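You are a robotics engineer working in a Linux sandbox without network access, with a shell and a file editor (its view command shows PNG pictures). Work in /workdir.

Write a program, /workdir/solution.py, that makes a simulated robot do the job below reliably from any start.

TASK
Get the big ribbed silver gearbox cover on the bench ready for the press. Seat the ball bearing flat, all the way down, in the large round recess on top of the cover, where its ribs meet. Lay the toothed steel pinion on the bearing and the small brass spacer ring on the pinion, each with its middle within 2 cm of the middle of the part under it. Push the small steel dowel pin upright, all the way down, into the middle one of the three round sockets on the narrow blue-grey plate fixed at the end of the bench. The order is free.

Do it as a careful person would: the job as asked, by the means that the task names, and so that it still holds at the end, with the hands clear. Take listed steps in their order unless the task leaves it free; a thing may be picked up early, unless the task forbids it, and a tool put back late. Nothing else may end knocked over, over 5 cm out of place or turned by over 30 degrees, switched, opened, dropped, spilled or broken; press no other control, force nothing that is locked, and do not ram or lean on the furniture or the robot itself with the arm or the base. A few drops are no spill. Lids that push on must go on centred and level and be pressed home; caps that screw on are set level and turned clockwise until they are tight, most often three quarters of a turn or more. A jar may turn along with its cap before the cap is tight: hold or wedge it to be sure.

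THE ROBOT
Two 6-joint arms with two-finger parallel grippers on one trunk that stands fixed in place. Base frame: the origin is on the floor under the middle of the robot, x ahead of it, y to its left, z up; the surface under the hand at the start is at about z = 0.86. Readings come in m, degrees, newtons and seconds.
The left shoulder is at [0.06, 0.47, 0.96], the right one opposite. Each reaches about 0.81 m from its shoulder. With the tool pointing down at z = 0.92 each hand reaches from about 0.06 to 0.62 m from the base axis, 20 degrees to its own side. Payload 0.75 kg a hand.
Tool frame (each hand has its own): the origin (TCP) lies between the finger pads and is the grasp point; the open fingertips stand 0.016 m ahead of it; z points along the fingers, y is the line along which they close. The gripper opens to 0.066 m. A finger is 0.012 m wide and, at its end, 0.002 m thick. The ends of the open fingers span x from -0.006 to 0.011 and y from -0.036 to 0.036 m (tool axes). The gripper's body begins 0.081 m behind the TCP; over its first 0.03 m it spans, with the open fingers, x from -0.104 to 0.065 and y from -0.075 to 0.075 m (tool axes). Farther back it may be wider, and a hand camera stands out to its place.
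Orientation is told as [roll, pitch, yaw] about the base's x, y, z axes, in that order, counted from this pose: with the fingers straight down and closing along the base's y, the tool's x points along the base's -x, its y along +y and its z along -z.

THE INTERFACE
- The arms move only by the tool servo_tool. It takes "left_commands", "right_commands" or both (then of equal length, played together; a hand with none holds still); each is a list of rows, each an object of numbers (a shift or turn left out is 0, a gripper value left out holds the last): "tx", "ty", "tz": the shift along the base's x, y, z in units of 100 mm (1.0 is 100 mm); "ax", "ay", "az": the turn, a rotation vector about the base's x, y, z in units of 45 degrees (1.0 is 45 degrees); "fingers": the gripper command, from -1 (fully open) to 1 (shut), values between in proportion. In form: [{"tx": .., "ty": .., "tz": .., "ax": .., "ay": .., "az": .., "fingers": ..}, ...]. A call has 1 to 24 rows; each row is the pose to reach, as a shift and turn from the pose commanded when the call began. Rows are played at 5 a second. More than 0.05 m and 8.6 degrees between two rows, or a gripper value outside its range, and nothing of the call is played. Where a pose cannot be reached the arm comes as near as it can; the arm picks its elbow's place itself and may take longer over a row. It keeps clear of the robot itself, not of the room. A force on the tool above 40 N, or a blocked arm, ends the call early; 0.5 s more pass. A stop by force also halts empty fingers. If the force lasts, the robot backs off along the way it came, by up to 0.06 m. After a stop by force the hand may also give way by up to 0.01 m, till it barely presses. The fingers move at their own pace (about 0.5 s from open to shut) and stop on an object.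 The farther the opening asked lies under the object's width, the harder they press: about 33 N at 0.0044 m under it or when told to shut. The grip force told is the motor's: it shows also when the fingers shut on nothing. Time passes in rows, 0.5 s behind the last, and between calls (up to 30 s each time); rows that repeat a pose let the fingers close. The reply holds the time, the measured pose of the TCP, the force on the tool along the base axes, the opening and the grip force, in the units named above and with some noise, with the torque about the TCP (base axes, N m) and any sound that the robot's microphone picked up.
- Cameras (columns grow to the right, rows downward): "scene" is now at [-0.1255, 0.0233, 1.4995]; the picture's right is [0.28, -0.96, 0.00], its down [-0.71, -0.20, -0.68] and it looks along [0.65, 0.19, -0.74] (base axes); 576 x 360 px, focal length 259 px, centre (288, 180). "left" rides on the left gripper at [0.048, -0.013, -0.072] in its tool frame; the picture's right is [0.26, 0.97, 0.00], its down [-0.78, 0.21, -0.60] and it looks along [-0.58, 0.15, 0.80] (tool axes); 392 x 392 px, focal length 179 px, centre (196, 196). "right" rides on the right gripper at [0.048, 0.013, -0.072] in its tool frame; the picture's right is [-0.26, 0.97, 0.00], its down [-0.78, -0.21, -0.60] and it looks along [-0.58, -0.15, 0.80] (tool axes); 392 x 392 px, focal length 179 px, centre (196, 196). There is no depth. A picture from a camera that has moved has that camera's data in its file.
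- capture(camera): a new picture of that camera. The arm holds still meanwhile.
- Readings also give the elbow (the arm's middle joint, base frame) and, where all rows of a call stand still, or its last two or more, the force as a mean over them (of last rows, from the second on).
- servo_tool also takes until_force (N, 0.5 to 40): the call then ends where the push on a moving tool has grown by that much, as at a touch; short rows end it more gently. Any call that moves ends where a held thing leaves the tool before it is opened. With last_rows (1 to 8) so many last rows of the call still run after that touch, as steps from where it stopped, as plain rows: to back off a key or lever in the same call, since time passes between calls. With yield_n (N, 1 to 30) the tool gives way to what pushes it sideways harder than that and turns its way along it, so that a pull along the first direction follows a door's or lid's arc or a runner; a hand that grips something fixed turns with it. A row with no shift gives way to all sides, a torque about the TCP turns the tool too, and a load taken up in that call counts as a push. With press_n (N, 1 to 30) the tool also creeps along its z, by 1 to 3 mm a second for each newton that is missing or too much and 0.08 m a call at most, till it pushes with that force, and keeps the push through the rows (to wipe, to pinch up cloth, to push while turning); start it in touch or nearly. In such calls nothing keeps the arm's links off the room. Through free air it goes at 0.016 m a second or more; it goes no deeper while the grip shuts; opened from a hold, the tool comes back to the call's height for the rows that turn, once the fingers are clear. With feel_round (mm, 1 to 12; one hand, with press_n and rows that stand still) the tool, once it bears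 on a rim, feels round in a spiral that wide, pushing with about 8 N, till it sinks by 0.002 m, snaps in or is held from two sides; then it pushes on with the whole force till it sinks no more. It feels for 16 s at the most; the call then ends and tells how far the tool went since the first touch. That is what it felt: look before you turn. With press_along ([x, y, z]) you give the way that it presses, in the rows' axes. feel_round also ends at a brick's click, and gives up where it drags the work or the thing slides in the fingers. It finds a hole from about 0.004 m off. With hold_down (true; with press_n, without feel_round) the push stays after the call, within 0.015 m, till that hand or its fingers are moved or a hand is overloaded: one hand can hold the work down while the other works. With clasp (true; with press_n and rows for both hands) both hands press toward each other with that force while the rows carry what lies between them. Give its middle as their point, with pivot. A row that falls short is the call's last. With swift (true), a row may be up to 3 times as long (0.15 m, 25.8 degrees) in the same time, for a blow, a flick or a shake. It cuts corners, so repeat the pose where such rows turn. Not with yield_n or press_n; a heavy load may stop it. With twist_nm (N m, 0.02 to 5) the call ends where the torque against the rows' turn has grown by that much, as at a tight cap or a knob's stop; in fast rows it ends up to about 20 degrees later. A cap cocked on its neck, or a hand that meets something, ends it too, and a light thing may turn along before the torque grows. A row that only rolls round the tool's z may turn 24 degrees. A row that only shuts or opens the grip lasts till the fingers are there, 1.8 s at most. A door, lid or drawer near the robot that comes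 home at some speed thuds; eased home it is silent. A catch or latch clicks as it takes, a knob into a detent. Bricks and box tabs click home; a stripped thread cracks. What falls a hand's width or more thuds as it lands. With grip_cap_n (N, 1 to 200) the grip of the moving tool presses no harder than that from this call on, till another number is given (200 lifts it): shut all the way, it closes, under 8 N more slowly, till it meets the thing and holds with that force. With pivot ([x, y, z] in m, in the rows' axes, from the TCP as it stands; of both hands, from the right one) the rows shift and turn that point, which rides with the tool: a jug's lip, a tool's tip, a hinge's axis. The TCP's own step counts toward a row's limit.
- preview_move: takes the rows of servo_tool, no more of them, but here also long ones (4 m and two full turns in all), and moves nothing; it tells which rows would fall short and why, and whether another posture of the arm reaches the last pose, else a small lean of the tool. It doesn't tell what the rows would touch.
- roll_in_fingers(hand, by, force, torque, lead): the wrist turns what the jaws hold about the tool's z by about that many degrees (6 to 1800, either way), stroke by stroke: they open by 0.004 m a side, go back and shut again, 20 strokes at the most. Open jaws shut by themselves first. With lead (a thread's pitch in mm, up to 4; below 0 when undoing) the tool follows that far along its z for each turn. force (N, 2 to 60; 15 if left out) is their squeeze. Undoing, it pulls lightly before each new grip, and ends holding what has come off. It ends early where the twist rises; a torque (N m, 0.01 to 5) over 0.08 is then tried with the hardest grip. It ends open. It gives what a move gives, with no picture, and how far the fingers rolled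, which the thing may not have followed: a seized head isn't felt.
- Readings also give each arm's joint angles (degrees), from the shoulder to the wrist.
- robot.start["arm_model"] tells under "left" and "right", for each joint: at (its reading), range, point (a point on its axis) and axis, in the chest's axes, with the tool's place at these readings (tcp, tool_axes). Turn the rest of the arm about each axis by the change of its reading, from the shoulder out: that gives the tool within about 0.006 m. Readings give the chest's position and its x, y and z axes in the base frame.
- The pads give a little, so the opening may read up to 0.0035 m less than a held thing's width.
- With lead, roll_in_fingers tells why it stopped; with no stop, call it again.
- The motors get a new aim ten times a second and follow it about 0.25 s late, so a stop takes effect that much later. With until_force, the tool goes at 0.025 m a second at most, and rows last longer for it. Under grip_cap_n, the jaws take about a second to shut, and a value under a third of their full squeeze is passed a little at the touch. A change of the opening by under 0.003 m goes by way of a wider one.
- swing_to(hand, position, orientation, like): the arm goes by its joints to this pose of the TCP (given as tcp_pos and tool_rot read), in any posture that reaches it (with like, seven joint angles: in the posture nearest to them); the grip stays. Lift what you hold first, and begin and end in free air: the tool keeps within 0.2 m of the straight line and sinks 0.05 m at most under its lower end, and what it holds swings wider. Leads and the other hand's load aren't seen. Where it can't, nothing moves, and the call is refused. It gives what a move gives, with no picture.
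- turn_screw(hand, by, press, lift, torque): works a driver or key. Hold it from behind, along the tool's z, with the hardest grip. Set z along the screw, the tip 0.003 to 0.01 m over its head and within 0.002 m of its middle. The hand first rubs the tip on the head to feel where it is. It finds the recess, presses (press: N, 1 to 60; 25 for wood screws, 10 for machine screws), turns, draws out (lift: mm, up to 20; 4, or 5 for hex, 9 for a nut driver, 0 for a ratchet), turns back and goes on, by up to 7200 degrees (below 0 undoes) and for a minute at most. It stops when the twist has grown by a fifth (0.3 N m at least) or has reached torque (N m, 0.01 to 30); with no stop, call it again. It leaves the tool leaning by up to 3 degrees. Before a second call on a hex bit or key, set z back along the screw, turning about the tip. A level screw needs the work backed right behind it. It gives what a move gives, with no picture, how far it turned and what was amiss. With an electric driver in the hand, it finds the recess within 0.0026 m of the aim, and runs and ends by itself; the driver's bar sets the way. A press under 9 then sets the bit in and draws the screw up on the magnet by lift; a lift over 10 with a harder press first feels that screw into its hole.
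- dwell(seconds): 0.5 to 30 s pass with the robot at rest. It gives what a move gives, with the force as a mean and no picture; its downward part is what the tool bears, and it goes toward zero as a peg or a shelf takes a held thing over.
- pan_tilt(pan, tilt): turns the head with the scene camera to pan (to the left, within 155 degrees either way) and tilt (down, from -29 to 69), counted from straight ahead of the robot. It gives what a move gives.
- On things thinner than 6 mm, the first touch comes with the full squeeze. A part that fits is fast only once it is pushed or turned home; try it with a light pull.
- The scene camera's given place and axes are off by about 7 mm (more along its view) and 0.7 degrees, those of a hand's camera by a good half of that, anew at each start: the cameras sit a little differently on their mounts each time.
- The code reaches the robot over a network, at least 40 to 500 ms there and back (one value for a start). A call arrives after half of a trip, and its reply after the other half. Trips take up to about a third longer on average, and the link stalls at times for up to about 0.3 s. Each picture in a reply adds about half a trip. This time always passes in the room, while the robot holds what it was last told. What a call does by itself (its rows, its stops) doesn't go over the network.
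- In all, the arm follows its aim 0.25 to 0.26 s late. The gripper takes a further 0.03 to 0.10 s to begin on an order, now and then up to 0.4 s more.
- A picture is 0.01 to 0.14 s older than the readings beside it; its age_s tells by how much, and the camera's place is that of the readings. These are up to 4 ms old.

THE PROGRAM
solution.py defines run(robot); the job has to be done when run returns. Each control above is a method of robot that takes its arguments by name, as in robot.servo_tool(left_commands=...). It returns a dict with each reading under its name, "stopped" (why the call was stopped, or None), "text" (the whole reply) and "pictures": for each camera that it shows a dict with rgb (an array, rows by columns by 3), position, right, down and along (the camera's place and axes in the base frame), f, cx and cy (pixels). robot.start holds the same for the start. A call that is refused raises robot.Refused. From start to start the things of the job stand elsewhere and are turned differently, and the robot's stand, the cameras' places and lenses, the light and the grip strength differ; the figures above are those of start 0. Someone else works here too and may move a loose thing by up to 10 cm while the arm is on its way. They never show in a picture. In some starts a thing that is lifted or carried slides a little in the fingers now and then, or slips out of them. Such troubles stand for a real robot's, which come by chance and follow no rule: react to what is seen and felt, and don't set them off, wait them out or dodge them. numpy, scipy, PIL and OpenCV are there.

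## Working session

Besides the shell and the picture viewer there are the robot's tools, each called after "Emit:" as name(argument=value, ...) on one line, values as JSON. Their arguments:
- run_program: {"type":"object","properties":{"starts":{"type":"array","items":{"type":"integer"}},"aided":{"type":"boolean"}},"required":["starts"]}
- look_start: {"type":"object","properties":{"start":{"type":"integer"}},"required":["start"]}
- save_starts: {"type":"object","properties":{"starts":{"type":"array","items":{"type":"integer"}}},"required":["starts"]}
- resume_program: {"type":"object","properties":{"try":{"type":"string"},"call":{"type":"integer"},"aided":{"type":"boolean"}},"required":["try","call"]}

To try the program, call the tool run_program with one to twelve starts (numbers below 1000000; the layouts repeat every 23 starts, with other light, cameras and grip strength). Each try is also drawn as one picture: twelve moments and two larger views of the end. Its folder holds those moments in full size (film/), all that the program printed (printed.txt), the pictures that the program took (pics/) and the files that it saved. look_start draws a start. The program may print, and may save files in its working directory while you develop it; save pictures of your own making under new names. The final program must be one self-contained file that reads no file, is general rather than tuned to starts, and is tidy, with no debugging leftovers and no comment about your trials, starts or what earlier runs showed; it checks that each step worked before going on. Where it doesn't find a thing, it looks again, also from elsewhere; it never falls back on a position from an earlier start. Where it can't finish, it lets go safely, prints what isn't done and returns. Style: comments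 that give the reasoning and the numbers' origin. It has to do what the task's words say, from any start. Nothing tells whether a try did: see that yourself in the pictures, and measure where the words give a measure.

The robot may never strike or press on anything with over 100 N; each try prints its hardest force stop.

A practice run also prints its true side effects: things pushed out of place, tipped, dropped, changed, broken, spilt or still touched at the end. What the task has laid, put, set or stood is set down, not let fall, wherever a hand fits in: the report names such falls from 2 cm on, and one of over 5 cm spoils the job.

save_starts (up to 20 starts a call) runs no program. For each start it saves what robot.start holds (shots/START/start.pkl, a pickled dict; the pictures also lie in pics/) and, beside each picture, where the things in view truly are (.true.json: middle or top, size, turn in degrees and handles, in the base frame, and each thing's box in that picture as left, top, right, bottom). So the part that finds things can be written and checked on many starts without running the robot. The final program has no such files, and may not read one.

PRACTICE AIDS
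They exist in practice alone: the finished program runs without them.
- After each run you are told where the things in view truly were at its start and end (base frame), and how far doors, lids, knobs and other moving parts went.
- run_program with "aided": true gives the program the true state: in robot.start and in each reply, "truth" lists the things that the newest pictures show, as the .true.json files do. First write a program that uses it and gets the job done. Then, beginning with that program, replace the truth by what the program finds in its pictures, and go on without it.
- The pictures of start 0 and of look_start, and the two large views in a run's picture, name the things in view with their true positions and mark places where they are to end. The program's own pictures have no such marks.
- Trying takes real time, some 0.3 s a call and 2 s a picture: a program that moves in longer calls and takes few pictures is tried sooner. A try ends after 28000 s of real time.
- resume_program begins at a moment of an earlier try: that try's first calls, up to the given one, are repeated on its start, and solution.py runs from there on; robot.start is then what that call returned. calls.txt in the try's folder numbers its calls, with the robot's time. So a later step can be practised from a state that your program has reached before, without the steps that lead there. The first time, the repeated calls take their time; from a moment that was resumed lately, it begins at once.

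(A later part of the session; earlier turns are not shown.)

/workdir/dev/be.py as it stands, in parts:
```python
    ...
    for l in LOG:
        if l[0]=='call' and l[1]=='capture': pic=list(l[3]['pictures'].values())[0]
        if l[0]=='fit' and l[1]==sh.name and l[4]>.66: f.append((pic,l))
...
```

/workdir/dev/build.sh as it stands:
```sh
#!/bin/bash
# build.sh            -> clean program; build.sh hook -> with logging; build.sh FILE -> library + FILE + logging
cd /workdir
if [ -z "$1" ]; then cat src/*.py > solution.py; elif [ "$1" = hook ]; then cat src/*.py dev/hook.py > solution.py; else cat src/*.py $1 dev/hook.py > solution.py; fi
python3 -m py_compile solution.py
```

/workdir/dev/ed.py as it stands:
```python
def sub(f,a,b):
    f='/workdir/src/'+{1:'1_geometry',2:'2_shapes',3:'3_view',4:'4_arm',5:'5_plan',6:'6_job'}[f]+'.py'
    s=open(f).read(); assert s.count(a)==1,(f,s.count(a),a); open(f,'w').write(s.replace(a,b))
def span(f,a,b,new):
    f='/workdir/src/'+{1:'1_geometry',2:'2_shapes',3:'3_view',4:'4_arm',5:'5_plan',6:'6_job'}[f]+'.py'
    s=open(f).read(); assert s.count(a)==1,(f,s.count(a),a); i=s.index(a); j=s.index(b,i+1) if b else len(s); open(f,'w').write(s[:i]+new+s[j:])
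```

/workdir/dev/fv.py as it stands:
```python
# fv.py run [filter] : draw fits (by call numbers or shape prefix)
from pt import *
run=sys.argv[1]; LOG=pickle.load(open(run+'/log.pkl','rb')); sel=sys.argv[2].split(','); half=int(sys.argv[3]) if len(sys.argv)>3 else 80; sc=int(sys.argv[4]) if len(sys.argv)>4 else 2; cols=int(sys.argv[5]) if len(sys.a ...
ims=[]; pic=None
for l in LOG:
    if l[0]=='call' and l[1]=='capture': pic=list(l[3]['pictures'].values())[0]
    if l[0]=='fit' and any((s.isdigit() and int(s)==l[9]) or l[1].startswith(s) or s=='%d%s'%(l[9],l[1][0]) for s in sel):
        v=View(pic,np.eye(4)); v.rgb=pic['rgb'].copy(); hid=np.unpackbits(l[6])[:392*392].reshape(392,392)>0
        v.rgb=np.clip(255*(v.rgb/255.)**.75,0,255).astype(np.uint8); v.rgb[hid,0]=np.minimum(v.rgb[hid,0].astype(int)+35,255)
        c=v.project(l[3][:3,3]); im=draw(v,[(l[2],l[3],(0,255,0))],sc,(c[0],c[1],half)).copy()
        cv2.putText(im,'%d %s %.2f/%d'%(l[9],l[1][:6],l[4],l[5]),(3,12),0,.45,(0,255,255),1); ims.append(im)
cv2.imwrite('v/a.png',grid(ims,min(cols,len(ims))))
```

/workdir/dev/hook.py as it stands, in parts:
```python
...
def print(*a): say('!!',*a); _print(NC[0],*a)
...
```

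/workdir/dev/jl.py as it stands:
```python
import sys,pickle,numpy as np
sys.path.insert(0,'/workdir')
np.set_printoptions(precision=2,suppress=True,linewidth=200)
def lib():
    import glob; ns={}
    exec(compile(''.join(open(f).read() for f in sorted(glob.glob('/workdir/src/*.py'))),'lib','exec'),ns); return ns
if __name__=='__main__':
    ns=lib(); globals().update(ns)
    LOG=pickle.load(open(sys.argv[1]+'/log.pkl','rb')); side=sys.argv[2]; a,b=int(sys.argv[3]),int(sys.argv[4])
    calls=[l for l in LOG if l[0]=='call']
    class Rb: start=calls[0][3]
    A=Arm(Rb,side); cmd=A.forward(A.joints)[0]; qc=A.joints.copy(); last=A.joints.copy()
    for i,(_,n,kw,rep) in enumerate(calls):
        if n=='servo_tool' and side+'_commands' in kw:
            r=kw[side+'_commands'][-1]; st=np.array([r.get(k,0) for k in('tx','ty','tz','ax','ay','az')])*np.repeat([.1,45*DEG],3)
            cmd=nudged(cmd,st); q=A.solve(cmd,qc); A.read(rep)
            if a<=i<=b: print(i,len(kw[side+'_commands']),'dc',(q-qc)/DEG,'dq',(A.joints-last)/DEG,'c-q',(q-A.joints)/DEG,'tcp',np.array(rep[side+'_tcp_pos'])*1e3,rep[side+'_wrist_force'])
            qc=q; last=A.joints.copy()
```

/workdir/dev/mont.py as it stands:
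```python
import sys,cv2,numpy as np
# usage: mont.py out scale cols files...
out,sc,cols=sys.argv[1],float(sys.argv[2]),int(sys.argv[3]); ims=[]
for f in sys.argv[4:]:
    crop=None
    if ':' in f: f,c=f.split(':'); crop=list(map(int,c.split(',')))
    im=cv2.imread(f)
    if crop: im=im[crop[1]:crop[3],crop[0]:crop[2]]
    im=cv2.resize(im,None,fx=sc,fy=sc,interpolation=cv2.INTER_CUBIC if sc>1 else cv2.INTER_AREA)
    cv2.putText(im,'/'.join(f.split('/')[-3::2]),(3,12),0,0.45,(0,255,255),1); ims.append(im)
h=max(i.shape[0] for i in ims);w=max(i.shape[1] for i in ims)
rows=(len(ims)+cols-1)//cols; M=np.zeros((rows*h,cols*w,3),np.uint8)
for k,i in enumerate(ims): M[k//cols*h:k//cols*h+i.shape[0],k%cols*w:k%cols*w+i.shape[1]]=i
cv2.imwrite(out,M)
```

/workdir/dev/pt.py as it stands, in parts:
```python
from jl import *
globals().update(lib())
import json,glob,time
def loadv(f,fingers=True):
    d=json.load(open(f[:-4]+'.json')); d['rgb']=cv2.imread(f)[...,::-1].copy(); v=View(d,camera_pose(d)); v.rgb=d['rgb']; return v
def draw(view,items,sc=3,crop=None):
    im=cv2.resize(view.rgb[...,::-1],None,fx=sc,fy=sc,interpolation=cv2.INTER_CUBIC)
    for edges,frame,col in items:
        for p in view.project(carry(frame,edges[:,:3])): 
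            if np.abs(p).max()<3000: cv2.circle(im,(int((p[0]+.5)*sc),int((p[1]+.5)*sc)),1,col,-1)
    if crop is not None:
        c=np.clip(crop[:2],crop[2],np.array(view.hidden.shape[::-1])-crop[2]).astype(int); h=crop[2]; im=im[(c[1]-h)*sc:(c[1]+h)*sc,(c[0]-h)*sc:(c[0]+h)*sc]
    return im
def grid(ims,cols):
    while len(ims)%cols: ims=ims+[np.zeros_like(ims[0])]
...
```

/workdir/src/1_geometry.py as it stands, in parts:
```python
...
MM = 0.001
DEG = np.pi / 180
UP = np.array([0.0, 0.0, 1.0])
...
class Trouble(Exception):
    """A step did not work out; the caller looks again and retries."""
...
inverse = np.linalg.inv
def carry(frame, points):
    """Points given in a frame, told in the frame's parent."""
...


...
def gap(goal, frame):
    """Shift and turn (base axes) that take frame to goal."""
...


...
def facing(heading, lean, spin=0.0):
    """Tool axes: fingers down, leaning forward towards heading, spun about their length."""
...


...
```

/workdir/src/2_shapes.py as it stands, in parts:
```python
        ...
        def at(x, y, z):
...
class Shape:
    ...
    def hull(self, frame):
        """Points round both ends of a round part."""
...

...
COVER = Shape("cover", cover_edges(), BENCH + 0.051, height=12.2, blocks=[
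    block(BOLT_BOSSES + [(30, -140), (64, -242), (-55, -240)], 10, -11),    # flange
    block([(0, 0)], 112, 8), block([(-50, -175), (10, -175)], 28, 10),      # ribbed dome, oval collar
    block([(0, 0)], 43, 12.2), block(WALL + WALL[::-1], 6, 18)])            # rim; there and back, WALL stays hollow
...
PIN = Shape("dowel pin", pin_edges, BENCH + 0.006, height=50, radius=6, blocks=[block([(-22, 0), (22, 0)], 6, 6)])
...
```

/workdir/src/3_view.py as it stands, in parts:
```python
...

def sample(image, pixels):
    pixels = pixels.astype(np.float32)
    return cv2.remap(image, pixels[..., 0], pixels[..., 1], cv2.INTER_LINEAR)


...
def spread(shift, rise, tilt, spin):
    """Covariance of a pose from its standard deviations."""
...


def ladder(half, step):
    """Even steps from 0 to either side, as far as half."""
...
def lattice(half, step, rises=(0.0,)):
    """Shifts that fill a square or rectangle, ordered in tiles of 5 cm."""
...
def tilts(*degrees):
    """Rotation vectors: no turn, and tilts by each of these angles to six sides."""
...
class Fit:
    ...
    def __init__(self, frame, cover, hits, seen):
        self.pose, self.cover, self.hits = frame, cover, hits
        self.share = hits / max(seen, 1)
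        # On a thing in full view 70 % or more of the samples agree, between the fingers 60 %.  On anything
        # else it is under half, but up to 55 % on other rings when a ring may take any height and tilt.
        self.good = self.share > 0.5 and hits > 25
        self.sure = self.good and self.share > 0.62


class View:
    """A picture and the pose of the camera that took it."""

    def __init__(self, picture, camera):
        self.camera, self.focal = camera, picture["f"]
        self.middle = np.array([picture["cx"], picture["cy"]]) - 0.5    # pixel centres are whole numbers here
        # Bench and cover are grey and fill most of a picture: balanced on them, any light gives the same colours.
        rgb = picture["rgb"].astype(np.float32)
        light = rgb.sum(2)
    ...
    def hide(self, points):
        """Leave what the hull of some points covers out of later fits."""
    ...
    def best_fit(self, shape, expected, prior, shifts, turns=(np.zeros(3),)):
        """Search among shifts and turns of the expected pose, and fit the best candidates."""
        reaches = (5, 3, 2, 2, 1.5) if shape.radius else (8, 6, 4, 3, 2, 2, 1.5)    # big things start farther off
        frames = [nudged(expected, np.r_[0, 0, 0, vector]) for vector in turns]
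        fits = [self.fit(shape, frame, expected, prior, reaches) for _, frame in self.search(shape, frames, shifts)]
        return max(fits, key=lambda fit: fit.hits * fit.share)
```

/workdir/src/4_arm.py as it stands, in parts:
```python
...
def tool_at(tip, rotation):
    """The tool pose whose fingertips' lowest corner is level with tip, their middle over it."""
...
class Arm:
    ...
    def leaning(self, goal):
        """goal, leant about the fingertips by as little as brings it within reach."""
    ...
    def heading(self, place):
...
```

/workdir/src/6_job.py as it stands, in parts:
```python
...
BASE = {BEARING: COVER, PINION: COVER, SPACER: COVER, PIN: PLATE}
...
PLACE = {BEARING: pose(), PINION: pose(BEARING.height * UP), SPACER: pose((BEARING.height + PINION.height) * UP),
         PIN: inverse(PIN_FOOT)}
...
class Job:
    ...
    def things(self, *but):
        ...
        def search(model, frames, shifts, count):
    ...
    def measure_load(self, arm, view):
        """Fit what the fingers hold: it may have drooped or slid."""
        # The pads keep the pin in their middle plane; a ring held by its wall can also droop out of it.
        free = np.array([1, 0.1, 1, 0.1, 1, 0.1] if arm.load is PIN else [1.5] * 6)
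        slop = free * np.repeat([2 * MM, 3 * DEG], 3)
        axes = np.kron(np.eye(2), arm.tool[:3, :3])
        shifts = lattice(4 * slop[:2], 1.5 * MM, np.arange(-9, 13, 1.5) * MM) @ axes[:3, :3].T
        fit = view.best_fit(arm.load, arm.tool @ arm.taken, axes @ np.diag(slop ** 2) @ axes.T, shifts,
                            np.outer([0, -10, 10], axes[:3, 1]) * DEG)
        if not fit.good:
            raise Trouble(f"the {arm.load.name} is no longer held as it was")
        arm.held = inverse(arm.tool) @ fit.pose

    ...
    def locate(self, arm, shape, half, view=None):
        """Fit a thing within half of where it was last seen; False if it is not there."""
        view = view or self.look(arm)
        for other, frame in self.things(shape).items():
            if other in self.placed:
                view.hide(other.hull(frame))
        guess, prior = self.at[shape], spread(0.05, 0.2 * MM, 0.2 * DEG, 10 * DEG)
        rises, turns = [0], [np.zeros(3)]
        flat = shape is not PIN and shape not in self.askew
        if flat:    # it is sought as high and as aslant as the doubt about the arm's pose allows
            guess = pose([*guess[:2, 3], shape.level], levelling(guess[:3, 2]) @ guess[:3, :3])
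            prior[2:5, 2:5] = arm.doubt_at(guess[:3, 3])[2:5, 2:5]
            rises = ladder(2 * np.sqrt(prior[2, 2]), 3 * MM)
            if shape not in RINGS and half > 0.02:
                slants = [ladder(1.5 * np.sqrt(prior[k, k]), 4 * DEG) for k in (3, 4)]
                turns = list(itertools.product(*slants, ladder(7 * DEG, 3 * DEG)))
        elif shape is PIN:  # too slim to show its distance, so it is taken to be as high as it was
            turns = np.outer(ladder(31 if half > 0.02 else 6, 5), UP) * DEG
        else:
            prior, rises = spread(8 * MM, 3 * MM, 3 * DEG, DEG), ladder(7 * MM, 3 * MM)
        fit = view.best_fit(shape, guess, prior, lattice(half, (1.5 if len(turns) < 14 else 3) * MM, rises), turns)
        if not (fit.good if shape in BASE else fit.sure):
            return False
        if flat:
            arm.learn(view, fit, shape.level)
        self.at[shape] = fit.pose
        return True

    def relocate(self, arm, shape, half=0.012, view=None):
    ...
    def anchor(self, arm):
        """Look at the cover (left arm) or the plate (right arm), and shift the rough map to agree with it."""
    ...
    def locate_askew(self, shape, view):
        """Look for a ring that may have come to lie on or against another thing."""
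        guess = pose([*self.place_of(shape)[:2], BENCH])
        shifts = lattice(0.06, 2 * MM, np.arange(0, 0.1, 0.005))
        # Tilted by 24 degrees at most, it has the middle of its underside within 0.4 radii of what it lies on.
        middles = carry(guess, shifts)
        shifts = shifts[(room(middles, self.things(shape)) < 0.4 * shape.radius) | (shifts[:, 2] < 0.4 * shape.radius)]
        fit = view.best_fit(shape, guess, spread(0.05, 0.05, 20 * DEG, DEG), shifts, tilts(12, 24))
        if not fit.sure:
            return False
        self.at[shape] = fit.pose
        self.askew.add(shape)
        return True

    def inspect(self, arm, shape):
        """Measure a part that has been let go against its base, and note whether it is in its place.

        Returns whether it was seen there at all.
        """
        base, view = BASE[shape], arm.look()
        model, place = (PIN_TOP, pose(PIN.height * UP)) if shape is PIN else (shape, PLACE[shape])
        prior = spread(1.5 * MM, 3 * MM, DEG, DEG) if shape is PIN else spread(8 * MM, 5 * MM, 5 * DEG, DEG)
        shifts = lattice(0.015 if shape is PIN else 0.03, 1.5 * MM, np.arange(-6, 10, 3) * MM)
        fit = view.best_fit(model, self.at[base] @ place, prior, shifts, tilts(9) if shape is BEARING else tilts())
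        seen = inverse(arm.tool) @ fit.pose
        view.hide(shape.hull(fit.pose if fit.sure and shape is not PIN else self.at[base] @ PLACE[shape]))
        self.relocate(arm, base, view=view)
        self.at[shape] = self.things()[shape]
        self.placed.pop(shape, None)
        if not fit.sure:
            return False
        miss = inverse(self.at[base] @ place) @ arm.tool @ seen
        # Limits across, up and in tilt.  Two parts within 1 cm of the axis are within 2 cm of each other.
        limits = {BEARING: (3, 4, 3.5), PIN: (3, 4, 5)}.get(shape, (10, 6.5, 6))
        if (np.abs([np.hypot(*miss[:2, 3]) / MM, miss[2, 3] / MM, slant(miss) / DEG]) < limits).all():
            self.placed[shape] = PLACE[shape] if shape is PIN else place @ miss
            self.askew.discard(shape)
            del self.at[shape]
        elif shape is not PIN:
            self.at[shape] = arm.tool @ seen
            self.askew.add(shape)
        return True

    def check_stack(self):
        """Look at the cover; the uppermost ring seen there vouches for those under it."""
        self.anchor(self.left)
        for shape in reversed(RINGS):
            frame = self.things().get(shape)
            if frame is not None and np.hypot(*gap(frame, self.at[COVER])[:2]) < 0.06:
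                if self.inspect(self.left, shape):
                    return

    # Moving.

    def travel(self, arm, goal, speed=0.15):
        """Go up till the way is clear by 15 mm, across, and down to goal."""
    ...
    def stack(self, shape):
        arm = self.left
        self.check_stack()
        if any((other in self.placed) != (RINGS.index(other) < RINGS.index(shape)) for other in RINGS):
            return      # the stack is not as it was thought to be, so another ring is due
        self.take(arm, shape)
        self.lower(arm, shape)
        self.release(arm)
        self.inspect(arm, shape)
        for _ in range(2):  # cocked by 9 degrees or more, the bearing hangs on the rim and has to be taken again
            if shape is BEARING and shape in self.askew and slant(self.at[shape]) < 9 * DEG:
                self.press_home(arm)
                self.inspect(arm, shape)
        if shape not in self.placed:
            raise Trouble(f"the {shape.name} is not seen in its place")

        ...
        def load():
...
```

```bash
cd /workdir/dev; python3 - <<'E'
from ed import *
span(3,'''        self.pose, self.cover, self.hits = frame''','''class View''','''        self.pose, self.cover, self.hits = frame, cover, hits
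        self.share = hits / seen if hits > 25 else 0.0


''')
sub(3,'''def sample(image, pixels):''','''# Shares of a shape's edge samples that agree with a picture.  A thing in full view gets 70 % or more, between
# the fingers 60 %, in their shadow down to 41 %.  Anything else gets under 36 % near the expected pose, under
# 50 % in a wide search, and up to 55 % when a ring may take any height and tilt.
FAINT, CLEAR, SURE = 0.38, 0.5, 0.62


def sample(image, pixels):''')
sub(3,'''        fits = [self.fit(shape, frame, expected, prior, reaches) for _, frame in self.search(shape, frames, shifts)]
''','''        frames = [expected] + [frame for _, frame in self.search(shape, frames, shifts)]
        fits = [self.fit(shape, frame, expected, prior, reaches) for frame in frames]
''')
sub(6,'''        if not fit.good:
            raise Trouble(f"the {arm.load''','''        if fit.share < FAINT:
            raise Trouble(f"the {arm.load''')
sub(6,'if not (fit.good if shape in BASE else fit.sure):','if fit.share < (SURE if shape not in BASE else CLEAR if half > 0.015 else FAINT):')
sub(6,'''        if not fit.sure:
            return False
        self.at[shape] = fit.pose''','''        if fit.share < SURE:
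            return False
        self.at[shape] = fit.pose''')
span(6,'''        prior = spread(1.5 * MM, 3 * MM, DEG, DEG) if shape is PIN''','''        miss = inverse(self.at[base] @ place)''','''        # From afar a tilt hardly shows, so a ring that has been seen lying flat is taken to be flat still.
        doubtful = shape is not PIN and shape not in self.placed
        prior = spread(1.5 * MM, 3 * MM, DEG, DEG) if shape is PIN else spread(8 * MM, 5 * MM, (5 if doubtful else 0.5) * DEG, DEG)
        shifts = lattice(0.015 if shape is PIN else 0.03, 1.5 * MM, np.arange(-6, 10, 3) * MM)
        fit = view.best_fit(model, self.at[base] @ place, prior, shifts, tilts(9) if doubtful else tilts())
        seen, found = inverse(arm.tool) @ fit.pose, fit.share > SURE
        view.hide(shape.hull(fit.pose if found and shape is not PIN else self.at[base] @ PLACE[shape]))
        self.relocate(arm, base, view=view)
        self.at[shape] = self.things()[shape]
        self.placed.pop(shape, None)
        if not found:
            return False
''')
sub(6,'''            if frame is not None and np.hypot(*gap(frame, self.at[COVER])[:2]) < 0.06:
                if self.inspect(self.left, shape):
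                    return
''','''            if frame is not None and np.hypot(*gap(frame, self.at[COVER])[:2]) < 0.06:
                if shape not in self.placed:    # it may have fallen into place, which takes a close look to tell
                    tip = carry(self.at[COVER] @ PLACE[shape], (shape.height + 0.035) * UP)
                    self.travel(arm, arm.leaning(tool_at(tip, facing(arm.heading(tip), 20 * DEG))))
                if self.inspect(arm, shape):
                    return
''')
sub(6,'''        self.anchor(self.left)
        for shape in reversed''','''        arm = self.left
        self.anchor(arm)
        for shape in reversed''')
E
grep -n "\.good\|\.sure" ../src/*.py; python3 fv.py ../runs/032_start6 spacer 196 1 4 2>&1 | tail -1; cd ..; awk '$1>=332 && $1<=358' runs/032_start6/trace.txt | cut -c1-170; ls runs/032_start6/pics | tail -90 | grep png | head -12
```

```text
332    fit spacer ring 0.93/68 [283.1  13.  895.9] 0.5 d [ 1.3  0.1  0.9  0.5 -0.2  0. ] T[0.278, 0.017, 0.902]/1
332 !! TEST drop spacer ring 0.07 3.2
335 !! test slip
337    grip w 0.0 tip [ 502.8  208.9 1001.2]
348 survey cover [562. 224.] socket [ 622. -144.] spacer [503. 209.] dowel  [442. -56.]
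350    fit cover 0.92/543 [573.6 213.5 915.6] 0.5 d [ 11.6 -10.5   4.6  -0.2  -0.5  -0.6] T[0.57, 0.22, 0.911]/None
350 anchor left [ 0.   0.3 -0.7  1.5 -1.  -0.1] sd [1.9 0.5 0.8 0.3 0.4 0.7]
351    fit pinion 0.84/150 [572.1 215.8 928.4] 1.0 d [-0.3  1.7 -0.6  0.7  0.8  0. ] T[0.569, 0.222, 0.94]/0
351    fit cover 0.94/513 [572.4 214.  912. ] 0.1 d [-0.  -0.   1.  -0.  -0.1 -0. ] T[0.57, 0.22, 0.911]/None
351 PLACED pinion [-0.3  1.8 16.4] 1.1 T[0.569, 0.222, 0.94]/0
353    fit cover 0.94/465 [572.3 214.2 910.5] 0.1 d [ 0.   0.2 -0.5  0.   0.1  0.1] T[0.57, 0.22, 0.911]/None
353    fit spacer ring 0.14/13 [509.2 235.4 860.1] 0.0 d [-3.9 36.4  0.1 -0.  -0.   0. ] T[0.484, 0.247, 0.93]/91
353    fit spacer ring 0.36/33 [500.2 244.8 871.7] 34.6 d [-12.9  45.9  11.7 -34.5   2.5   0. ] T[0.484, 0.247, 0.93]/91
357 !! the spacer ring is not seen from the left hand
422_scene.png
424_scene.png
426_scene.png
428_scene.png
430_left.png
431_left.png
432_left.png
434_left.png
436_left.png
438_left.png
441_scene.png
443_scene.png
```

```bash
cd /workdir; python3 dev/mont.py v/a.png 1.3 3 runs/032_start6/pics/43[246]_left.png
```

```text
(no output)
```

View /workdir/v/a.png

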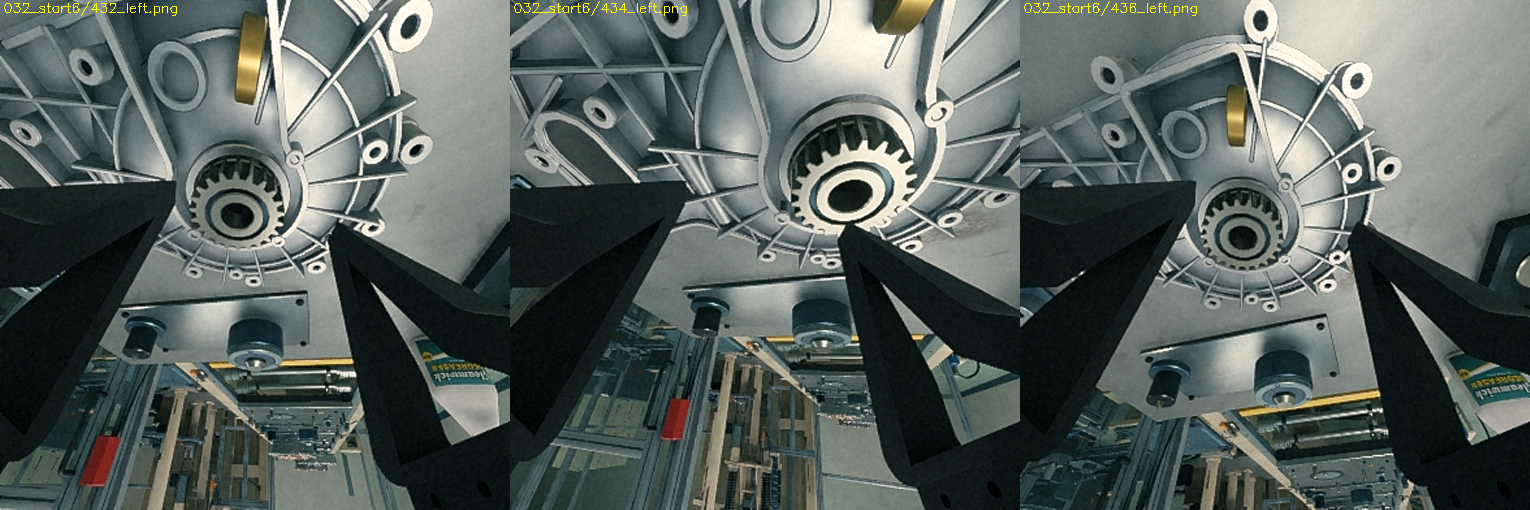

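```bash
cd /workdir; dev/build.sh hook
```

```text
(no output)
```

Emit:
run_program(starts=[2,8,9,10,11,12,14,15], aided=true)

```text
start 2: the program ran to its end; ended at 311 s after 154 calls; force stops 0; side effects: none; picture: runs/033_start2/film.png
truly, at the start (base frame, m): ball bearing middle [0.353, 0.206, 0.868], turned -180.0 degrees; cover bearing seat top [0.57, 0.22, 0.911], turned -44.0 degrees; steel pinion middle [0.327, 0.375, 0.871], turned -58.0 degrees; twelve millimetre brass spacer middle [0.362, 0.034, 0.866], turned 144.0 degrees; dowel pin middle [0.445, -0.06, 0.866], turned -90.0 degrees; middle dowel socket top [0.63, -0.15, 0.868], turned -90.0 degrees; gearbox cover middle [0.575, 0.171, 0.895], turned -90.0 degrees; upper bench drawer middle [0.439, 0.147, 0.713], slid to 0.0 (shut 0.0, open 0.38)
truly, at the end (base frame, m): ball bearing middle [0.57, 0.22, 0.92], turned -161.0 degrees; cover bearing seat top [0.57, 0.22, 0.911], turned -44.0 degrees; steel pinion middle [0.569, 0.22, 0.94], turned -63.0 degrees; twelve millimetre brass spacer middle [0.569, 0.221, 0.957], turned 171.0 degrees; middle dowel socket top [0.63, -0.15, 0.868], turned -90.0 degrees; sponge middle [0.45, 0.55, 0.876]
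truly, parts that move: upper bench drawer slides from 0 (shut) to 380 (open) mm: 0 at the start, 0 to 0 on the way, 0 at the end; gauge plunger slides from 0 (shut) to 35 (open) mm: -0 at the start, -0 to -0 on the way, -0 at the end; lower bench drawer slides from 0 (shut) to 380 (open) mm: 0 at the start, 0 to 0 on the way, 0 at the end
154 not done: nothing
calls 154 t 311 cpu 32

start 8: the program ran to its end; ended at 313 s after 147 calls; force stops 0; side effects: none; picture: runs/033_start8/film.png
truly, at the start (base frame, m): ball bearing middle [0.299, 0.178, 0.868], turned 143.0 degrees; cover bearing seat top [0.57, 0.22, 0.911], turned -44.0 degrees; steel pinion middle [0.347, 0.41, 0.871], turned 114.0 degrees; twelve millimetre brass spacer middle [0.375, 0.004, 0.866], turned -122.0 degrees; dowel pin middle [0.445, -0.06, 0.866], turned -90.0 degrees; middle dowel socket top [0.63, -0.15, 0.868], turned -90.0 degrees; gearbox cover middle [0.575, 0.171, 0.895], turned -90.0 degrees; upper bench drawer middle [0.439, 0.147, 0.713], slid to 0.0 (shut 0.0, open 0.38)
truly, at the end (base frame, m): ball bearing middle [0.57, 0.22, 0.92], turned 169.0 degrees; cover bearing seat top [0.57, 0.22, 0.911], turned -44.0 degrees; steel pinion middle [0.572, 0.22, 0.94], turned 105.0 degrees; twelve millimetre brass spacer middle [0.569, 0.22, 0.957], turned -76.0 degrees; middle dowel socket top [0.63, -0.15, 0.868], turned -90.0 degrees; sponge middle [0.45, 0.55, 0.876]
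truly, parts that move: upper bench drawer slides from 0 (shut) to 380 (open) mm: 0 at the start, 0 to 0 on the way, 0 at the end; gauge plunger slides from 0 (shut) to 35 (open) mm: -0 at the start, -0 to -0 on the way, -0 at the end; lower bench drawer slides from 0 (shut) to 380 (open) mm: 0 at the start, 0 to 0 on the way, 0 at the end
147 not done: nothing
calls 147 t 312 cpu 32

start 9: the program ran to its end; ended at 345 s after 154 calls; force stops 0; side effects: none; picture: runs/033_start9/film.png
truly, at the start (base frame, m): ball bearing middle [0.281, 0.204, 0.868], turned -1.0 degrees; cover bearing seat top [0.57, 0.22, 0.911], turned -44.0 degrees; steel pinion middle [0.313, 0.389, 0.871], turned 14.0 degrees; twelve millimetre brass spacer middle [0.352, -0.087, 0.866], turned -42.0 degrees; dowel pin middle [0.445, -0.06, 0.866], turned -90.0 degrees; middle dowel socket top [0.63, -0.15, 0.868], turned -90.0 degrees; gearbox cover middle [0.575, 0.171, 0.895], turned -90.0 degrees; upper bench drawer middle [0.439, 0.147, 0.713], slid to 0.0 (shut 0.0, open 0.38)
truly, at the end (base frame, m): ball bearing middle [0.57, 0.22, 0.92], turned 25.0 degrees; cover bearing seat top [0.57, 0.22, 0.911], turned -44.0 degrees; steel pinion middle [0.57, 0.219, 0.94], turned 9.0 degrees; twelve millimetre brass spacer middle [0.571, 0.218, 0.957], turned -6.0 degrees; dowel pin middle [0.63, -0.151, 0.893], turned 108.0 degrees; middle dowel socket top [0.63, -0.15, 0.868], turned -90.0 degrees; sponge middle [0.45, 0.55, 0.876]
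truly, parts that move: upper bench drawer slides from 0 (shut) to 380 (open) mm: 0 at the start, 0 to 0 on the way, 0 at the end; gauge plunger slides from 0 (shut) to 35 (open) mm: -0 at the start, -0 to -0 on the way, -0 at the end; lower bench drawer slides from 0 (shut) to 380 (open) mm: 0 at the start, 0 to 0 on the way, 0 at the end
154 not done: nothing
calls 154 t 344 cpu 33

start 10: the program ran to its end; ended at 466 s after 192 calls; force stops 0; side effects: none; picture: runs/033_start10/film.png
truly, at the start (base frame, m): ball bearing middle [0.316, 0.198, 0.868], turned -166.0 degrees; cover bearing seat top [0.57, 0.22, 0.911], turned -44.0 degrees; steel pinion middle [0.367, 0.335, 0.871], turned -177.0 degrees; twelve millimetre brass spacer middle [0.305, -0.027, 0.866], turned -22.0 degrees; dowel pin middle [0.445, -0.06, 0.866], turned -90.0 degrees; middle dowel socket top [0.63, -0.15, 0.868], turned -90.0 degrees; gearbox cover middle [0.575, 0.171, 0.895], turned -90.0 degrees; upper bench drawer middle [0.439, 0.147, 0.713], slid to 0.0 (shut 0.0, open 0.38); sponge middle [0.45, 0.55, 0.876]
truly, at the end (base frame, m): ball bearing middle [0.57, 0.22, 0.92], turned -149.0 degrees; cover bearing seat top [0.57, 0.22, 0.911], turned -44.0 degrees; steel pinion middle [0.571, 0.22, 0.94], turned 180.0 degrees; twelve millimetre brass spacer middle [0.567, 0.221, 0.957], turned 21.0 degrees; middle dowel socket top [0.63, -0.15, 0.868], turned -90.0 degrees; sponge middle [0.45, 0.55, 0.876]
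truly, parts that move: upper bench drawer slides from 0 (shut) to 380 (open) mm: 0 at the start, 0 to 0 on the way, 0 at the end; gauge plunger slides from 0 (shut) to 35 (open) mm: -0 at the start, -0 to -0 on the way, -0 at the end; lower bench drawer slides from 0 (shut) to 380 (open) mm: 0 at the start, 0 to 0 on the way, 0 at the end
117 the dowel pin is not where it was
144 the right arm was stopped: stopped in row 8 (right hand): the held thing left the tool; the commanded pose is now the measured one
192 not done: nothing
calls 192 t 466 cpu 46

start 11: the program ran to its end; ended at 381 s after 159 calls; force stops 0; side effects: none; picture: runs/033_start11/film.png
truly, at the start (base frame, m): ball bearing middle [0.363, 0.16, 0.868], turned -86.0 degrees; cover bearing seat top [0.57, 0.22, 0.911], turned -44.0 degrees; steel pinion middle [0.333, 0.374, 0.871], turned 71.0 degrees; twelve millimetre brass spacer middle [0.271, 0.057, 0.866], turned 18.0 degrees; dowel pin middle [0.445, -0.06, 0.866], turned -90.0 degrees; middle dowel socket top [0.63, -0.15, 0.868], turned -90.0 degrees; gearbox cover middle [0.575, 0.171, 0.895], turned -90.0 degrees; sponge middle [0.45, 0.55, 0.876]; upper bench drawer middle [0.439, 0.147, 0.713], slid to 0.0 (shut 0.0, open 0.38)
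truly, at the end (base frame, m): ball bearing middle [0.57, 0.22, 0.92], turned -74.0 degrees; cover bearing seat top [0.57, 0.22, 0.911], turned -44.0 degrees; steel pinion middle [0.57, 0.22, 0.94], turned 64.0 degrees; twelve millimetre brass spacer middle [0.569, 0.22, 0.957], turned 54.0 degrees; middle dowel socket top [0.63, -0.15, 0.868], turned -90.0 degrees; sponge middle [0.45, 0.55, 0.876]
truly, parts that move: upper bench drawer slides from 0 (shut) to 380 (open) mm: 0 at the start, 0 to 0 on the way, 0 at the end; gauge plunger slides from 0 (shut) to 35 (open) mm: -0 at the start, -0 to -0 on the way, -0 at the end; lower bench drawer slides from 0 (shut) to 380 (open) mm: 0 at the start, 0 to 0 on the way, 0 at the end
12 the ball bearing is not where it was
159 not done: nothing
calls 159 t 381 cpu 39

start 12: the program ran to its end; ended at 572 s after 160 calls; force stops 0; side effects: none; picture: runs/033_start12/film.png
truly, at the start (base frame, m): ball bearing middle [0.308, 0.162, 0.868], turned 56.0 degrees; cover bearing seat top [0.57, 0.22, 0.911], turned -44.0 degrees; steel pinion middle [0.318, 0.404, 0.871], turned -134.0 degrees; twelve millimetre brass spacer middle [0.321, 0.066, 0.866], turned 10.0 degrees; dowel pin middle [0.445, -0.06, 0.866], turned -90.0 degrees; middle dowel socket top [0.63, -0.15, 0.868], turned -90.0 degrees; gearbox cover middle [0.575, 0.171, 0.895], turned -90.0 degrees
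truly, at the end (base frame, m): ball bearing middle [0.308, 0.162, 0.868], turned 56.0 degrees; cover bearing seat top [0.57, 0.22, 0.911], turned -44.0 degrees; steel pinion middle [0.318, 0.404, 0.871], turned -134.0 degrees; twelve millimetre brass spacer middle [0.321, 0.066, 0.866], turned 10.0 degrees; dowel pin middle [0.629, -0.15, 0.893], turned 111.0 degrees; middle dowel socket top [0.63, -0.15, 0.868], turned -90.0 degrees; sponge middle [0.45, 0.55, 0.876]
truly, parts that move: upper bench drawer slides from 0 (shut) to 380 (open) mm: 0 at the start, 0 to 0 on the way, 0 at the end; gauge plunger slides from 0 (shut) to 35 (open) mm: -0 at the start, -0 to -0 on the way, -0 at the end; lower bench drawer slides from 0 (shut) to 380 (open) mm: 0 at the start, 0 to 0 on the way, 0 at the end
7 the cover is not where the head camera showed it
12 the cover is not where the head camera showed it
17 the cover is not where the head camera showed it
22 the cover is not where the head camera showed it
33 the cover is not where the head camera showed it
44 the cover is not where the head camera showed it
55 the cover is not where the head camera showed it
137 the cover is not where the head camera showed it
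148 the cover is not where the head camera showed it
159 the cover is not where the head camera showed it
160 not done: ball bearing, pinion, spacer ring
calls 160 t 572 cpu 281

start 14: the program ran to its end; ended at 323 s after 157 calls; force stops 0; side effects: none; picture: runs/033_start14/film.png
truly, at the start (base frame, m): ball bearing middle [0.316, 0.212, 0.868], turned 164.0 degrees; cover bearing seat top [0.57, 0.22, 0.911], turned -44.0 degrees; steel pinion middle [0.345, 0.326, 0.871], turned -91.0 degrees; twelve millimetre brass spacer middle [0.283, 0.068, 0.866], turned 163.0 degrees; dowel pin middle [0.445, -0.06, 0.866], turned -90.0 degrees; middle dowel socket top [0.63, -0.15, 0.868], turned -90.0 degrees; gearbox cover middle [0.575, 0.171, 0.895], turned -90.0 degrees
truly, at the end (base frame, m): ball bearing middle [0.57, 0.22, 0.92], turned -172.0 degrees; cover bearing seat top [0.57, 0.22, 0.911], turned -44.0 degrees; steel pinion middle [0.569, 0.219, 0.94], turned -89.0 degrees; twelve millimetre brass spacer middle [0.568, 0.22, 0.957], turned -157.0 degrees; middle dowel socket top [0.63, -0.15, 0.868], turned -90.0 degrees; sponge middle [0.45, 0.55, 0.876]
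truly, parts that move: upper bench drawer slides from 0 (shut) to 380 (open) mm: 0 at the start, 0 to 0 on the way, 0 at the end; gauge plunger slides from 0 (shut) to 35 (open) mm: -0 at the start, -0 to -0 on the way, -0 at the end; lower bench drawer slides from 0 (shut) to 380 (open) mm: 0 at the start, 0 to 0 on the way, 0 at the end
157 not done: nothing
calls 157 t 323 cpu 32

start 15: the program ran to its end; ended at 351 s after 164 calls; force stops 0; side effects: none; picture: runs/033_start15/film.png
truly, at the start (base frame, m): ball bearing middle [0.336, 0.08, 0.868], turned 111.0 degrees; cover bearing seat top [0.57, 0.22, 0.911], turned -44.0 degrees; steel pinion middle [0.318, 0.411, 0.871], turned 57.0 degrees; twelve millimetre brass spacer middle [0.341, -0.034, 0.866], turned -150.0 degrees; dowel pin middle [0.445, -0.06, 0.866], turned -90.0 degrees; middle dowel socket top [0.63, -0.15, 0.868], turned -90.0 degrees; gearbox cover middle [0.575, 0.171, 0.895], turned -90.0 degrees; sponge middle [0.45, 0.55, 0.876]; upper bench drawer middle [0.439, 0.147, 0.713], slid to 0.0 (shut 0.0, open 0.38)
truly, at the end (base frame, m): ball bearing middle [0.57, 0.22, 0.92], turned 141.0 degrees; cover bearing seat top [0.57, 0.22, 0.911], turned -44.0 degrees; steel pinion middle [0.568, 0.22, 0.94], turned 43.0 degrees; twelve millimetre brass spacer middle [0.568, 0.222, 0.957], turned -116.0 degrees; middle dowel socket top [0.63, -0.15, 0.868], turned -90.0 degrees; sponge middle [0.45, 0.55, 0.876]
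truly, parts that move: upper bench drawer slides from 0 (shut) to 380 (open) mm: 0 at the start, 0 to 0 on the way, 0 at the end; gauge plunger slides from 0 (shut) to 35 (open) mm: -0 at the start, -0 to -0 on the way, -0 at the end; lower bench drawer slides from 0 (shut) to 380 (open) mm: 0 at the start, 0 to 0 on the way, 0 at the end
12 the ball bearing is not where it was
164 not done: nothing
calls 164 t 350 cpu 39
```

```bash
cd /workdir; grep -h "PLACED dowel" runs/033_*/trace.txt; head -12 runs/033_start12/trace.txt | cut -c1-170; grep "fit cover" runs/033_start12/trace.txt | cut -c1-140; python3 dev/fv.py runs/033_start12 7c,12c 196 2 2
```

```text
186 PLACED dowel pin [ 0.  0. 25.] 90.0 x[  0.    0.  -57.3] T[0.63, -0.151, 0.893]/0
153 PLACED dowel pin [ 0.  0. 25.] 90.0 x[  0.    0.  -57.3] T[0.63, -0.151, 0.893]/0
133 PLACED dowel pin [ 0.  0. 25.] 90.0 x[  0.    0.  -57.3] T[0.629, -0.15, 0.893]/0
151 PLACED dowel pin [ 0.  0. 25.] 90.0 x[  0.    0.  -57.3] T[0.63, -0.151, 0.893]/0
158 PLACED dowel pin [ 0.  0. 25.] 90.0 x[  0.    0.  -57.3] T[0.63, -0.15, 0.893]/0
148 PLACED dowel pin [ 0.  0. 25.] 90.0 x[  0.    0.  -57.3] T[0.63, -0.151, 0.893]/0
141 PLACED dowel pin [ 0.  0. 25.] 90.0 x[  0.    0.  -57.3] T[0.629, -0.151, 0.893]/0
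148 PLACED dowel pin [ 0.  0. 25.] 90.0 x[  0.    0.  -57.3] T[0.63, -0.151, 0.893]/0
  0 mount True [-0.7  1.3  5.5  0.1  0.1 -0.3]
  0 mount True [-2.   0.2  4.8  0.4 -0.  -0.4]
  5 survey cover [564. 218.] socket [ 620. -150.] ball b [304. 160.] pinion [312. 400.] spacer [314.  64.] dowel  [434. -58.]
  7    fit cover 0.47/362 [567.1 223.7 908.6] 2.3 d [ 3.1  5.7 -2.4  2.2 -0.6  2. ] T[0.57, 0.22, 0.911]/None
  7 !! the cover is not where the head camera showed it
 10 survey cover [564. 218.] socket [ 620. -150.] ball b [304. 160.] pinion [312. 400.] spacer [314.  64.] dowel  [434. -58.]
 12    fit cover 0.52/405 [568.  223.7 909. ] 3.2 d [ 4.   5.7 -2.   3.2 -0.4 -3.5] T[0.57, 0.22, 0.911]/None
 12 !! the cover is not where the head camera showed it
 15 survey cover [564. 218.] socket [ 620. -150.] ball b [304. 160.] pinion [312. 400.] spacer [314.  64.] dowel  [434. -58.]
 17    fit cover 0.51/403 [568.  223.5 909.5] 3.3 d [ 4.   5.5 -1.5  3.3 -0.4 -3.5] T[0.57, 0.22, 0.911]/None
 17 !! the cover is not where the head camera showed it
 20 survey cover [564. 218.] socket [ 620. -150.] ball b [304. 160.] pinion [312. 400.] spacer [314.  64.] dowel  [434. -58.]
  7    fit cover 0.47/362 [567.1 223.7 908.6] 2.3 d [ 3.1  5.7 -2.4  2.2 -0.6  2. ] T[0.57, 0.22, 0.911]/None
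 12    fit cover 0.52/405 [568.  223.7 909. ] 3.2 d [ 4.   5.7 -2.   3.2 -0.4 -3.5] T[0.57, 0.22, 0.911]/None
 17    fit cover 0.51/403 [568.  223.5 909.5] 3.3 d [ 4.   5.5 -1.5  3.3 -0.4 -3.5] T[0.57, 0.22, 0.911]/None
 22    fit cover 0.51/401 [567.8 223.7 909.3] 3.4 d [ 3.8  5.7 -1.7  3.4 -0.3 -3.4] T[0.57, 0.22, 0.911]/None
 33    fit cover 0.51/394 [568.4 223.4 909.5] 3.3 d [ 4.4  5.4 -1.5  3.3 -0.4 -3.4] T[0.57, 0.22, 0.911]/None
 44    fit cover 0.51/401 [567.8 223.5 909.1] 3.2 d [ 3.8  5.5 -1.9  3.2 -0.4 -3.4] T[0.57, 0.22, 0.911]/None
 55    fit cover 0.47/356 [567.4 223.4 908.5] 2.6 d [ 3.4  5.4 -2.5  2.5 -0.6  2.4] T[0.57, 0.22, 0.911]/None
137    fit cover 0.51/409 [565.5 223.8 907.8] 3.2 d [ 2.1 -6.6 -3.2  3.1 -0.7 -3.6] T[0.57, 0.22, 0.911]/None
148    fit cover 0.50/405 [564.8 224.2 907.9] 3.2 d [ 1.5 -6.2 -3.1  3.2 -0.3 -3.6] T[0.57, 0.22, 0.911]/None
159    fit cover 0.51/408 [565.7 223.6 908.4] 3.2 d [ 2.4 -6.8 -2.6  3.2 -0.3 -3.5] T[0.57, 0.22, 0.911]/None
```

View /workdir/v/a.png

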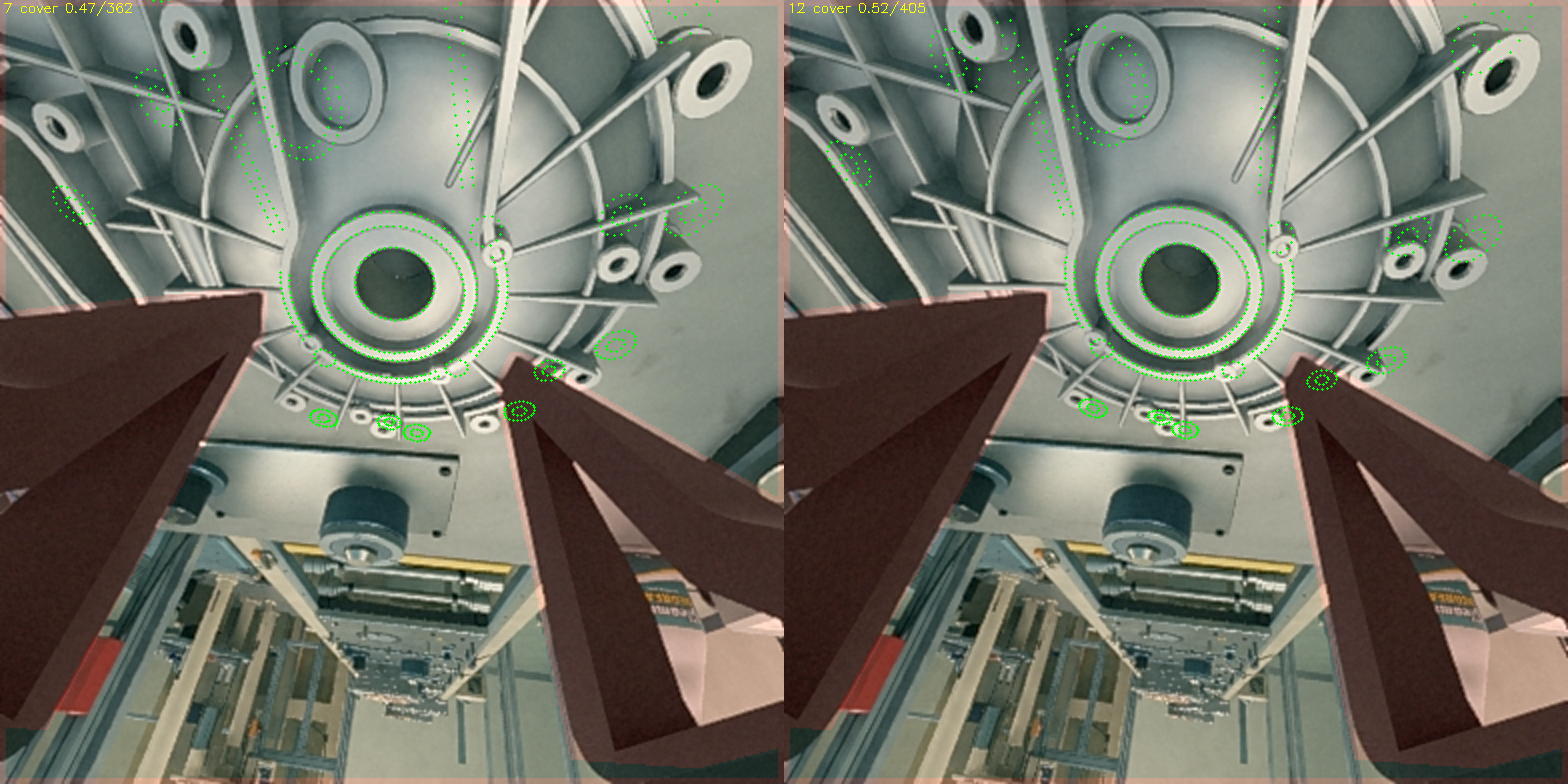

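```bash
cd /workdir/dev; cat > cy.py <<'E'
from pt import *
LOG=pickle.load(open('../runs/033_start12/log.pkl','rb'))
for l in LOG:
    if l[0]=='call' and l[1]=='capture': pic=list(l[3]['pictures'].values())[0]
    if l[0]=='fit' and l[1]=='cover' and l[9] in (7,12):
        v=View(pic,l[7]); v.hidden=np.unpackbits(l[6])[:392*392].reshape(392,392)>0; f0=l[7]@l[3]; t=time.time()
        f=v.best_fit(COVER,f0,spread(.05,.02,4*DEG,10*DEG),lattice(3.1*MM,1.5*MM),np.outer(ladder(24,2),UP)*DEG)
        print(f.share,gap(f.pose,l[8])/np.repeat([MM,DEG],3),np.arctan2(l[8][1,0],l[8][0,0])/DEG,time.time()-t)
E
python3 cy.py; grep -h -m2 "anchor" ../runs/033_*/trace.txt | cut -c1-70;  for r in ../runs/03[03]_*; do grep -m1 "fit cover" $r/trace.txt | cut -c1-110;  grep -m1 "fit socket" $r/trace.txt| cut -c1-110; done
```

```text
0.9499374217772215 [ 2.86  5.76 -1.64  3.71  0.07 -9.54] 0.0 0.05804562568664551
0.9499374217772215 [ 3.82  5.74 -1.69  3.73 -0.1  -9.6 ] 0.0 0.056807756423950195
  6 anchor left [ 0.  -0.4  0.3  0.2  1.3  0. ] sd [1.5 1.2 2.  0.4 0.
 40 anchor left [ 0.   0.6 -1.5 -0.   1.8  1.6] sd [1.6 0.7 1.1 0.4 0.
  6 anchor left [ 0.   0.   0.1 -2.4  0.3 -0.2] sd [1.5 1.3 2.  0.4 0.
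 19 anchor left [ 0.  -0.1  0.4 -2.5  0.4  1.1] sd [1.5 0.9 1.4 0.4 0.
 70 anchor right [ 0.  -0.2 -0.2  3.5  1.7  1.8] sd [1.5 1.1 1.9 0.6 0
  6 anchor left [ 0.  -0.3  0.2  1.1  1.   0.1] sd [1.5 1.3 2.  0.4 0.
 55 anchor left [ 0.   0.5 -1.   1.2  1.4 -1.9] sd [1.6 0.7 1.1 0.4 0.
  6 anchor left [ 0.  -0.2  0.2  1.2  0.8  0.1] sd [1.5 1.2 2.  0.4 0.
 20 anchor left [ 0.   0.1 -0.3  1.3  1.1 -1. ] sd [1.5 1.1 1.8 0.4 0.
  6 anchor left [ 0.   0.2 -0.6  1.1 -1.7  0.1] sd [1.5 1.3 2.  0.4 0.
 39 anchor left [ 0.   0.6 -1.1  0.9 -1.8  0.7] sd [1.6 0.7 1.1 0.4 0.
  6 anchor left [ 0.   0.1 -0.6  3.4 -1.5  0.4] sd [1.5 1.2 2.  0.4 0.
 41 anchor left [ 0.   0.7 -1.3  3.6 -1.4 -0.7] sd [1.6 0.6 1.  0.4 0.
  6 anchor left [ 0.   0.3 -0.5 -1.9 -1.6 -0.2] sd [1.5 1.2 2.  0.4 0.
 42 anchor left [ 0.   0.4 -0.3 -2.2 -1.7  0.8] sd [1.6 0.5 0.8 0.4 0.
  6    fit cover 0.95/785 [573.  214.7 913.4] 2.6 d [13.  -5.3  2.4 -0.8 -2.4  0.1] T[0.57, 0.22, 0.911]/None
  6    fit cover 0.95/776 [569.8 220.6 911.9] 0.8 d [13.8 -3.4  0.9 -0.8 -0.   3. ] T[0.57, 0.22, 0.911]/None
  6    fit cover 0.92/729 [575.7 225.9 910.6] 6.3 d [ 5.7 -0.1 -0.4  5.3 -3.5 -2.9] T[0.57, 0.22, 0.911]/None
  6    fit cover 0.84/625 [570.8 217.2 909.7] 1.1 d [-11.2   5.2  -1.3  -0.3  -1.1  -2.7] T[0.57, 0.22, 0.911]
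108    fit socket plate 0.98/365 [ 625.6 -143.6  871.7] 4.4 d [11.9  7.4  3.7  4.4  0.7 -1.6] T[0.63, -0.15, 0
  6    fit cover 0.96/755 [565.7 214.1 912.5] 2.5 d [ 5.7 -5.9  1.5 -2.4  0.6 -2.7] T[0.57, 0.22, 0.911]/None
111    fit socket plate 0.96/356 [ 633.6 -158.1  862.9] 1.3 d [  5.9 -13.9  -5.1  -1.2   0.6  -0.5] T[0.63, -0
  7    fit cover 0.47/362 [567.1 223.7 908.6] 2.3 d [ 3.1  5.7 -2.4  2.2 -0.6  2. ] T[0.57, 0.22, 0.911]/None
 67    fit socket plate 0.97/359 [ 631.  -144.7  871.7] 4.4 d [11.   5.3  3.7 -3.5 -2.6  4.1] T[0.63, -0.15, 0
  6    fit cover 0.94/786 [572.4 221.5 911.3] 1.5 d [12.4 -4.5  0.3  0.6 -1.4  2.3] T[0.57, 0.22, 0.911]/None
115    fit socket plate 0.97/360 [ 627.9 -152.1  868.1] 1.8 d [10.6 -8.1  0.1  1.8  0.5  0.9] T[0.63, -0.15, 0
  6    fit cover 0.90/689 [572.3 221.3 911.5] 1.5 d [ 2.3  1.3  0.5  0.7 -1.3  1.3] T[0.57, 0.22, 0.911]/None
118    fit socket plate 0.97/362 [ 626.8 -134.8  876.3] 5.0 d [ 6.7 23.7  8.3  4.9 -0.8 -0.4] T[0.63, -0.15, 0
  6    fit cover 0.88/686 [566.8 226.5 907.2] 2.4 d [16.8 22.5 -3.8  2.   1.3 -1.8] T[0.57, 0.22, 0.911]/None
103    fit socket plate 0.98/363 [ 626.  -158.6  862.6] 4.2 d [  2.7 -14.7  -5.4   3.1   2.8  -1.2] T[0.63, -0
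  6    fit cover 0.95/678 [570.4 229.8 907.5] 4.0 d [-19.6   5.8  -3.5   4.    0.3   0.1] T[0.57, 0.22, 0.911]
 99    fit socket plate 0.99/367 [ 629.9 -144.6  869.6] 1.6 d [ 0.7 24.9  1.6  1.6 -0.3  0.2] T[0.63, -0.15, 0
  6    fit cover 0.95/637 [563.3 221.4 910.5] 2.6 d [-24.7  -8.6  -0.5  -1.1   2.4  -1.9] T[0.57, 0.22, 0.911]
104    fit socket plate 0.99/367 [ 630.2 -139.2  873.4] 2.0 d [-1.3 14.6  5.4  1.3 -1.6  0.1] T[0.63, -0.15, 0
```

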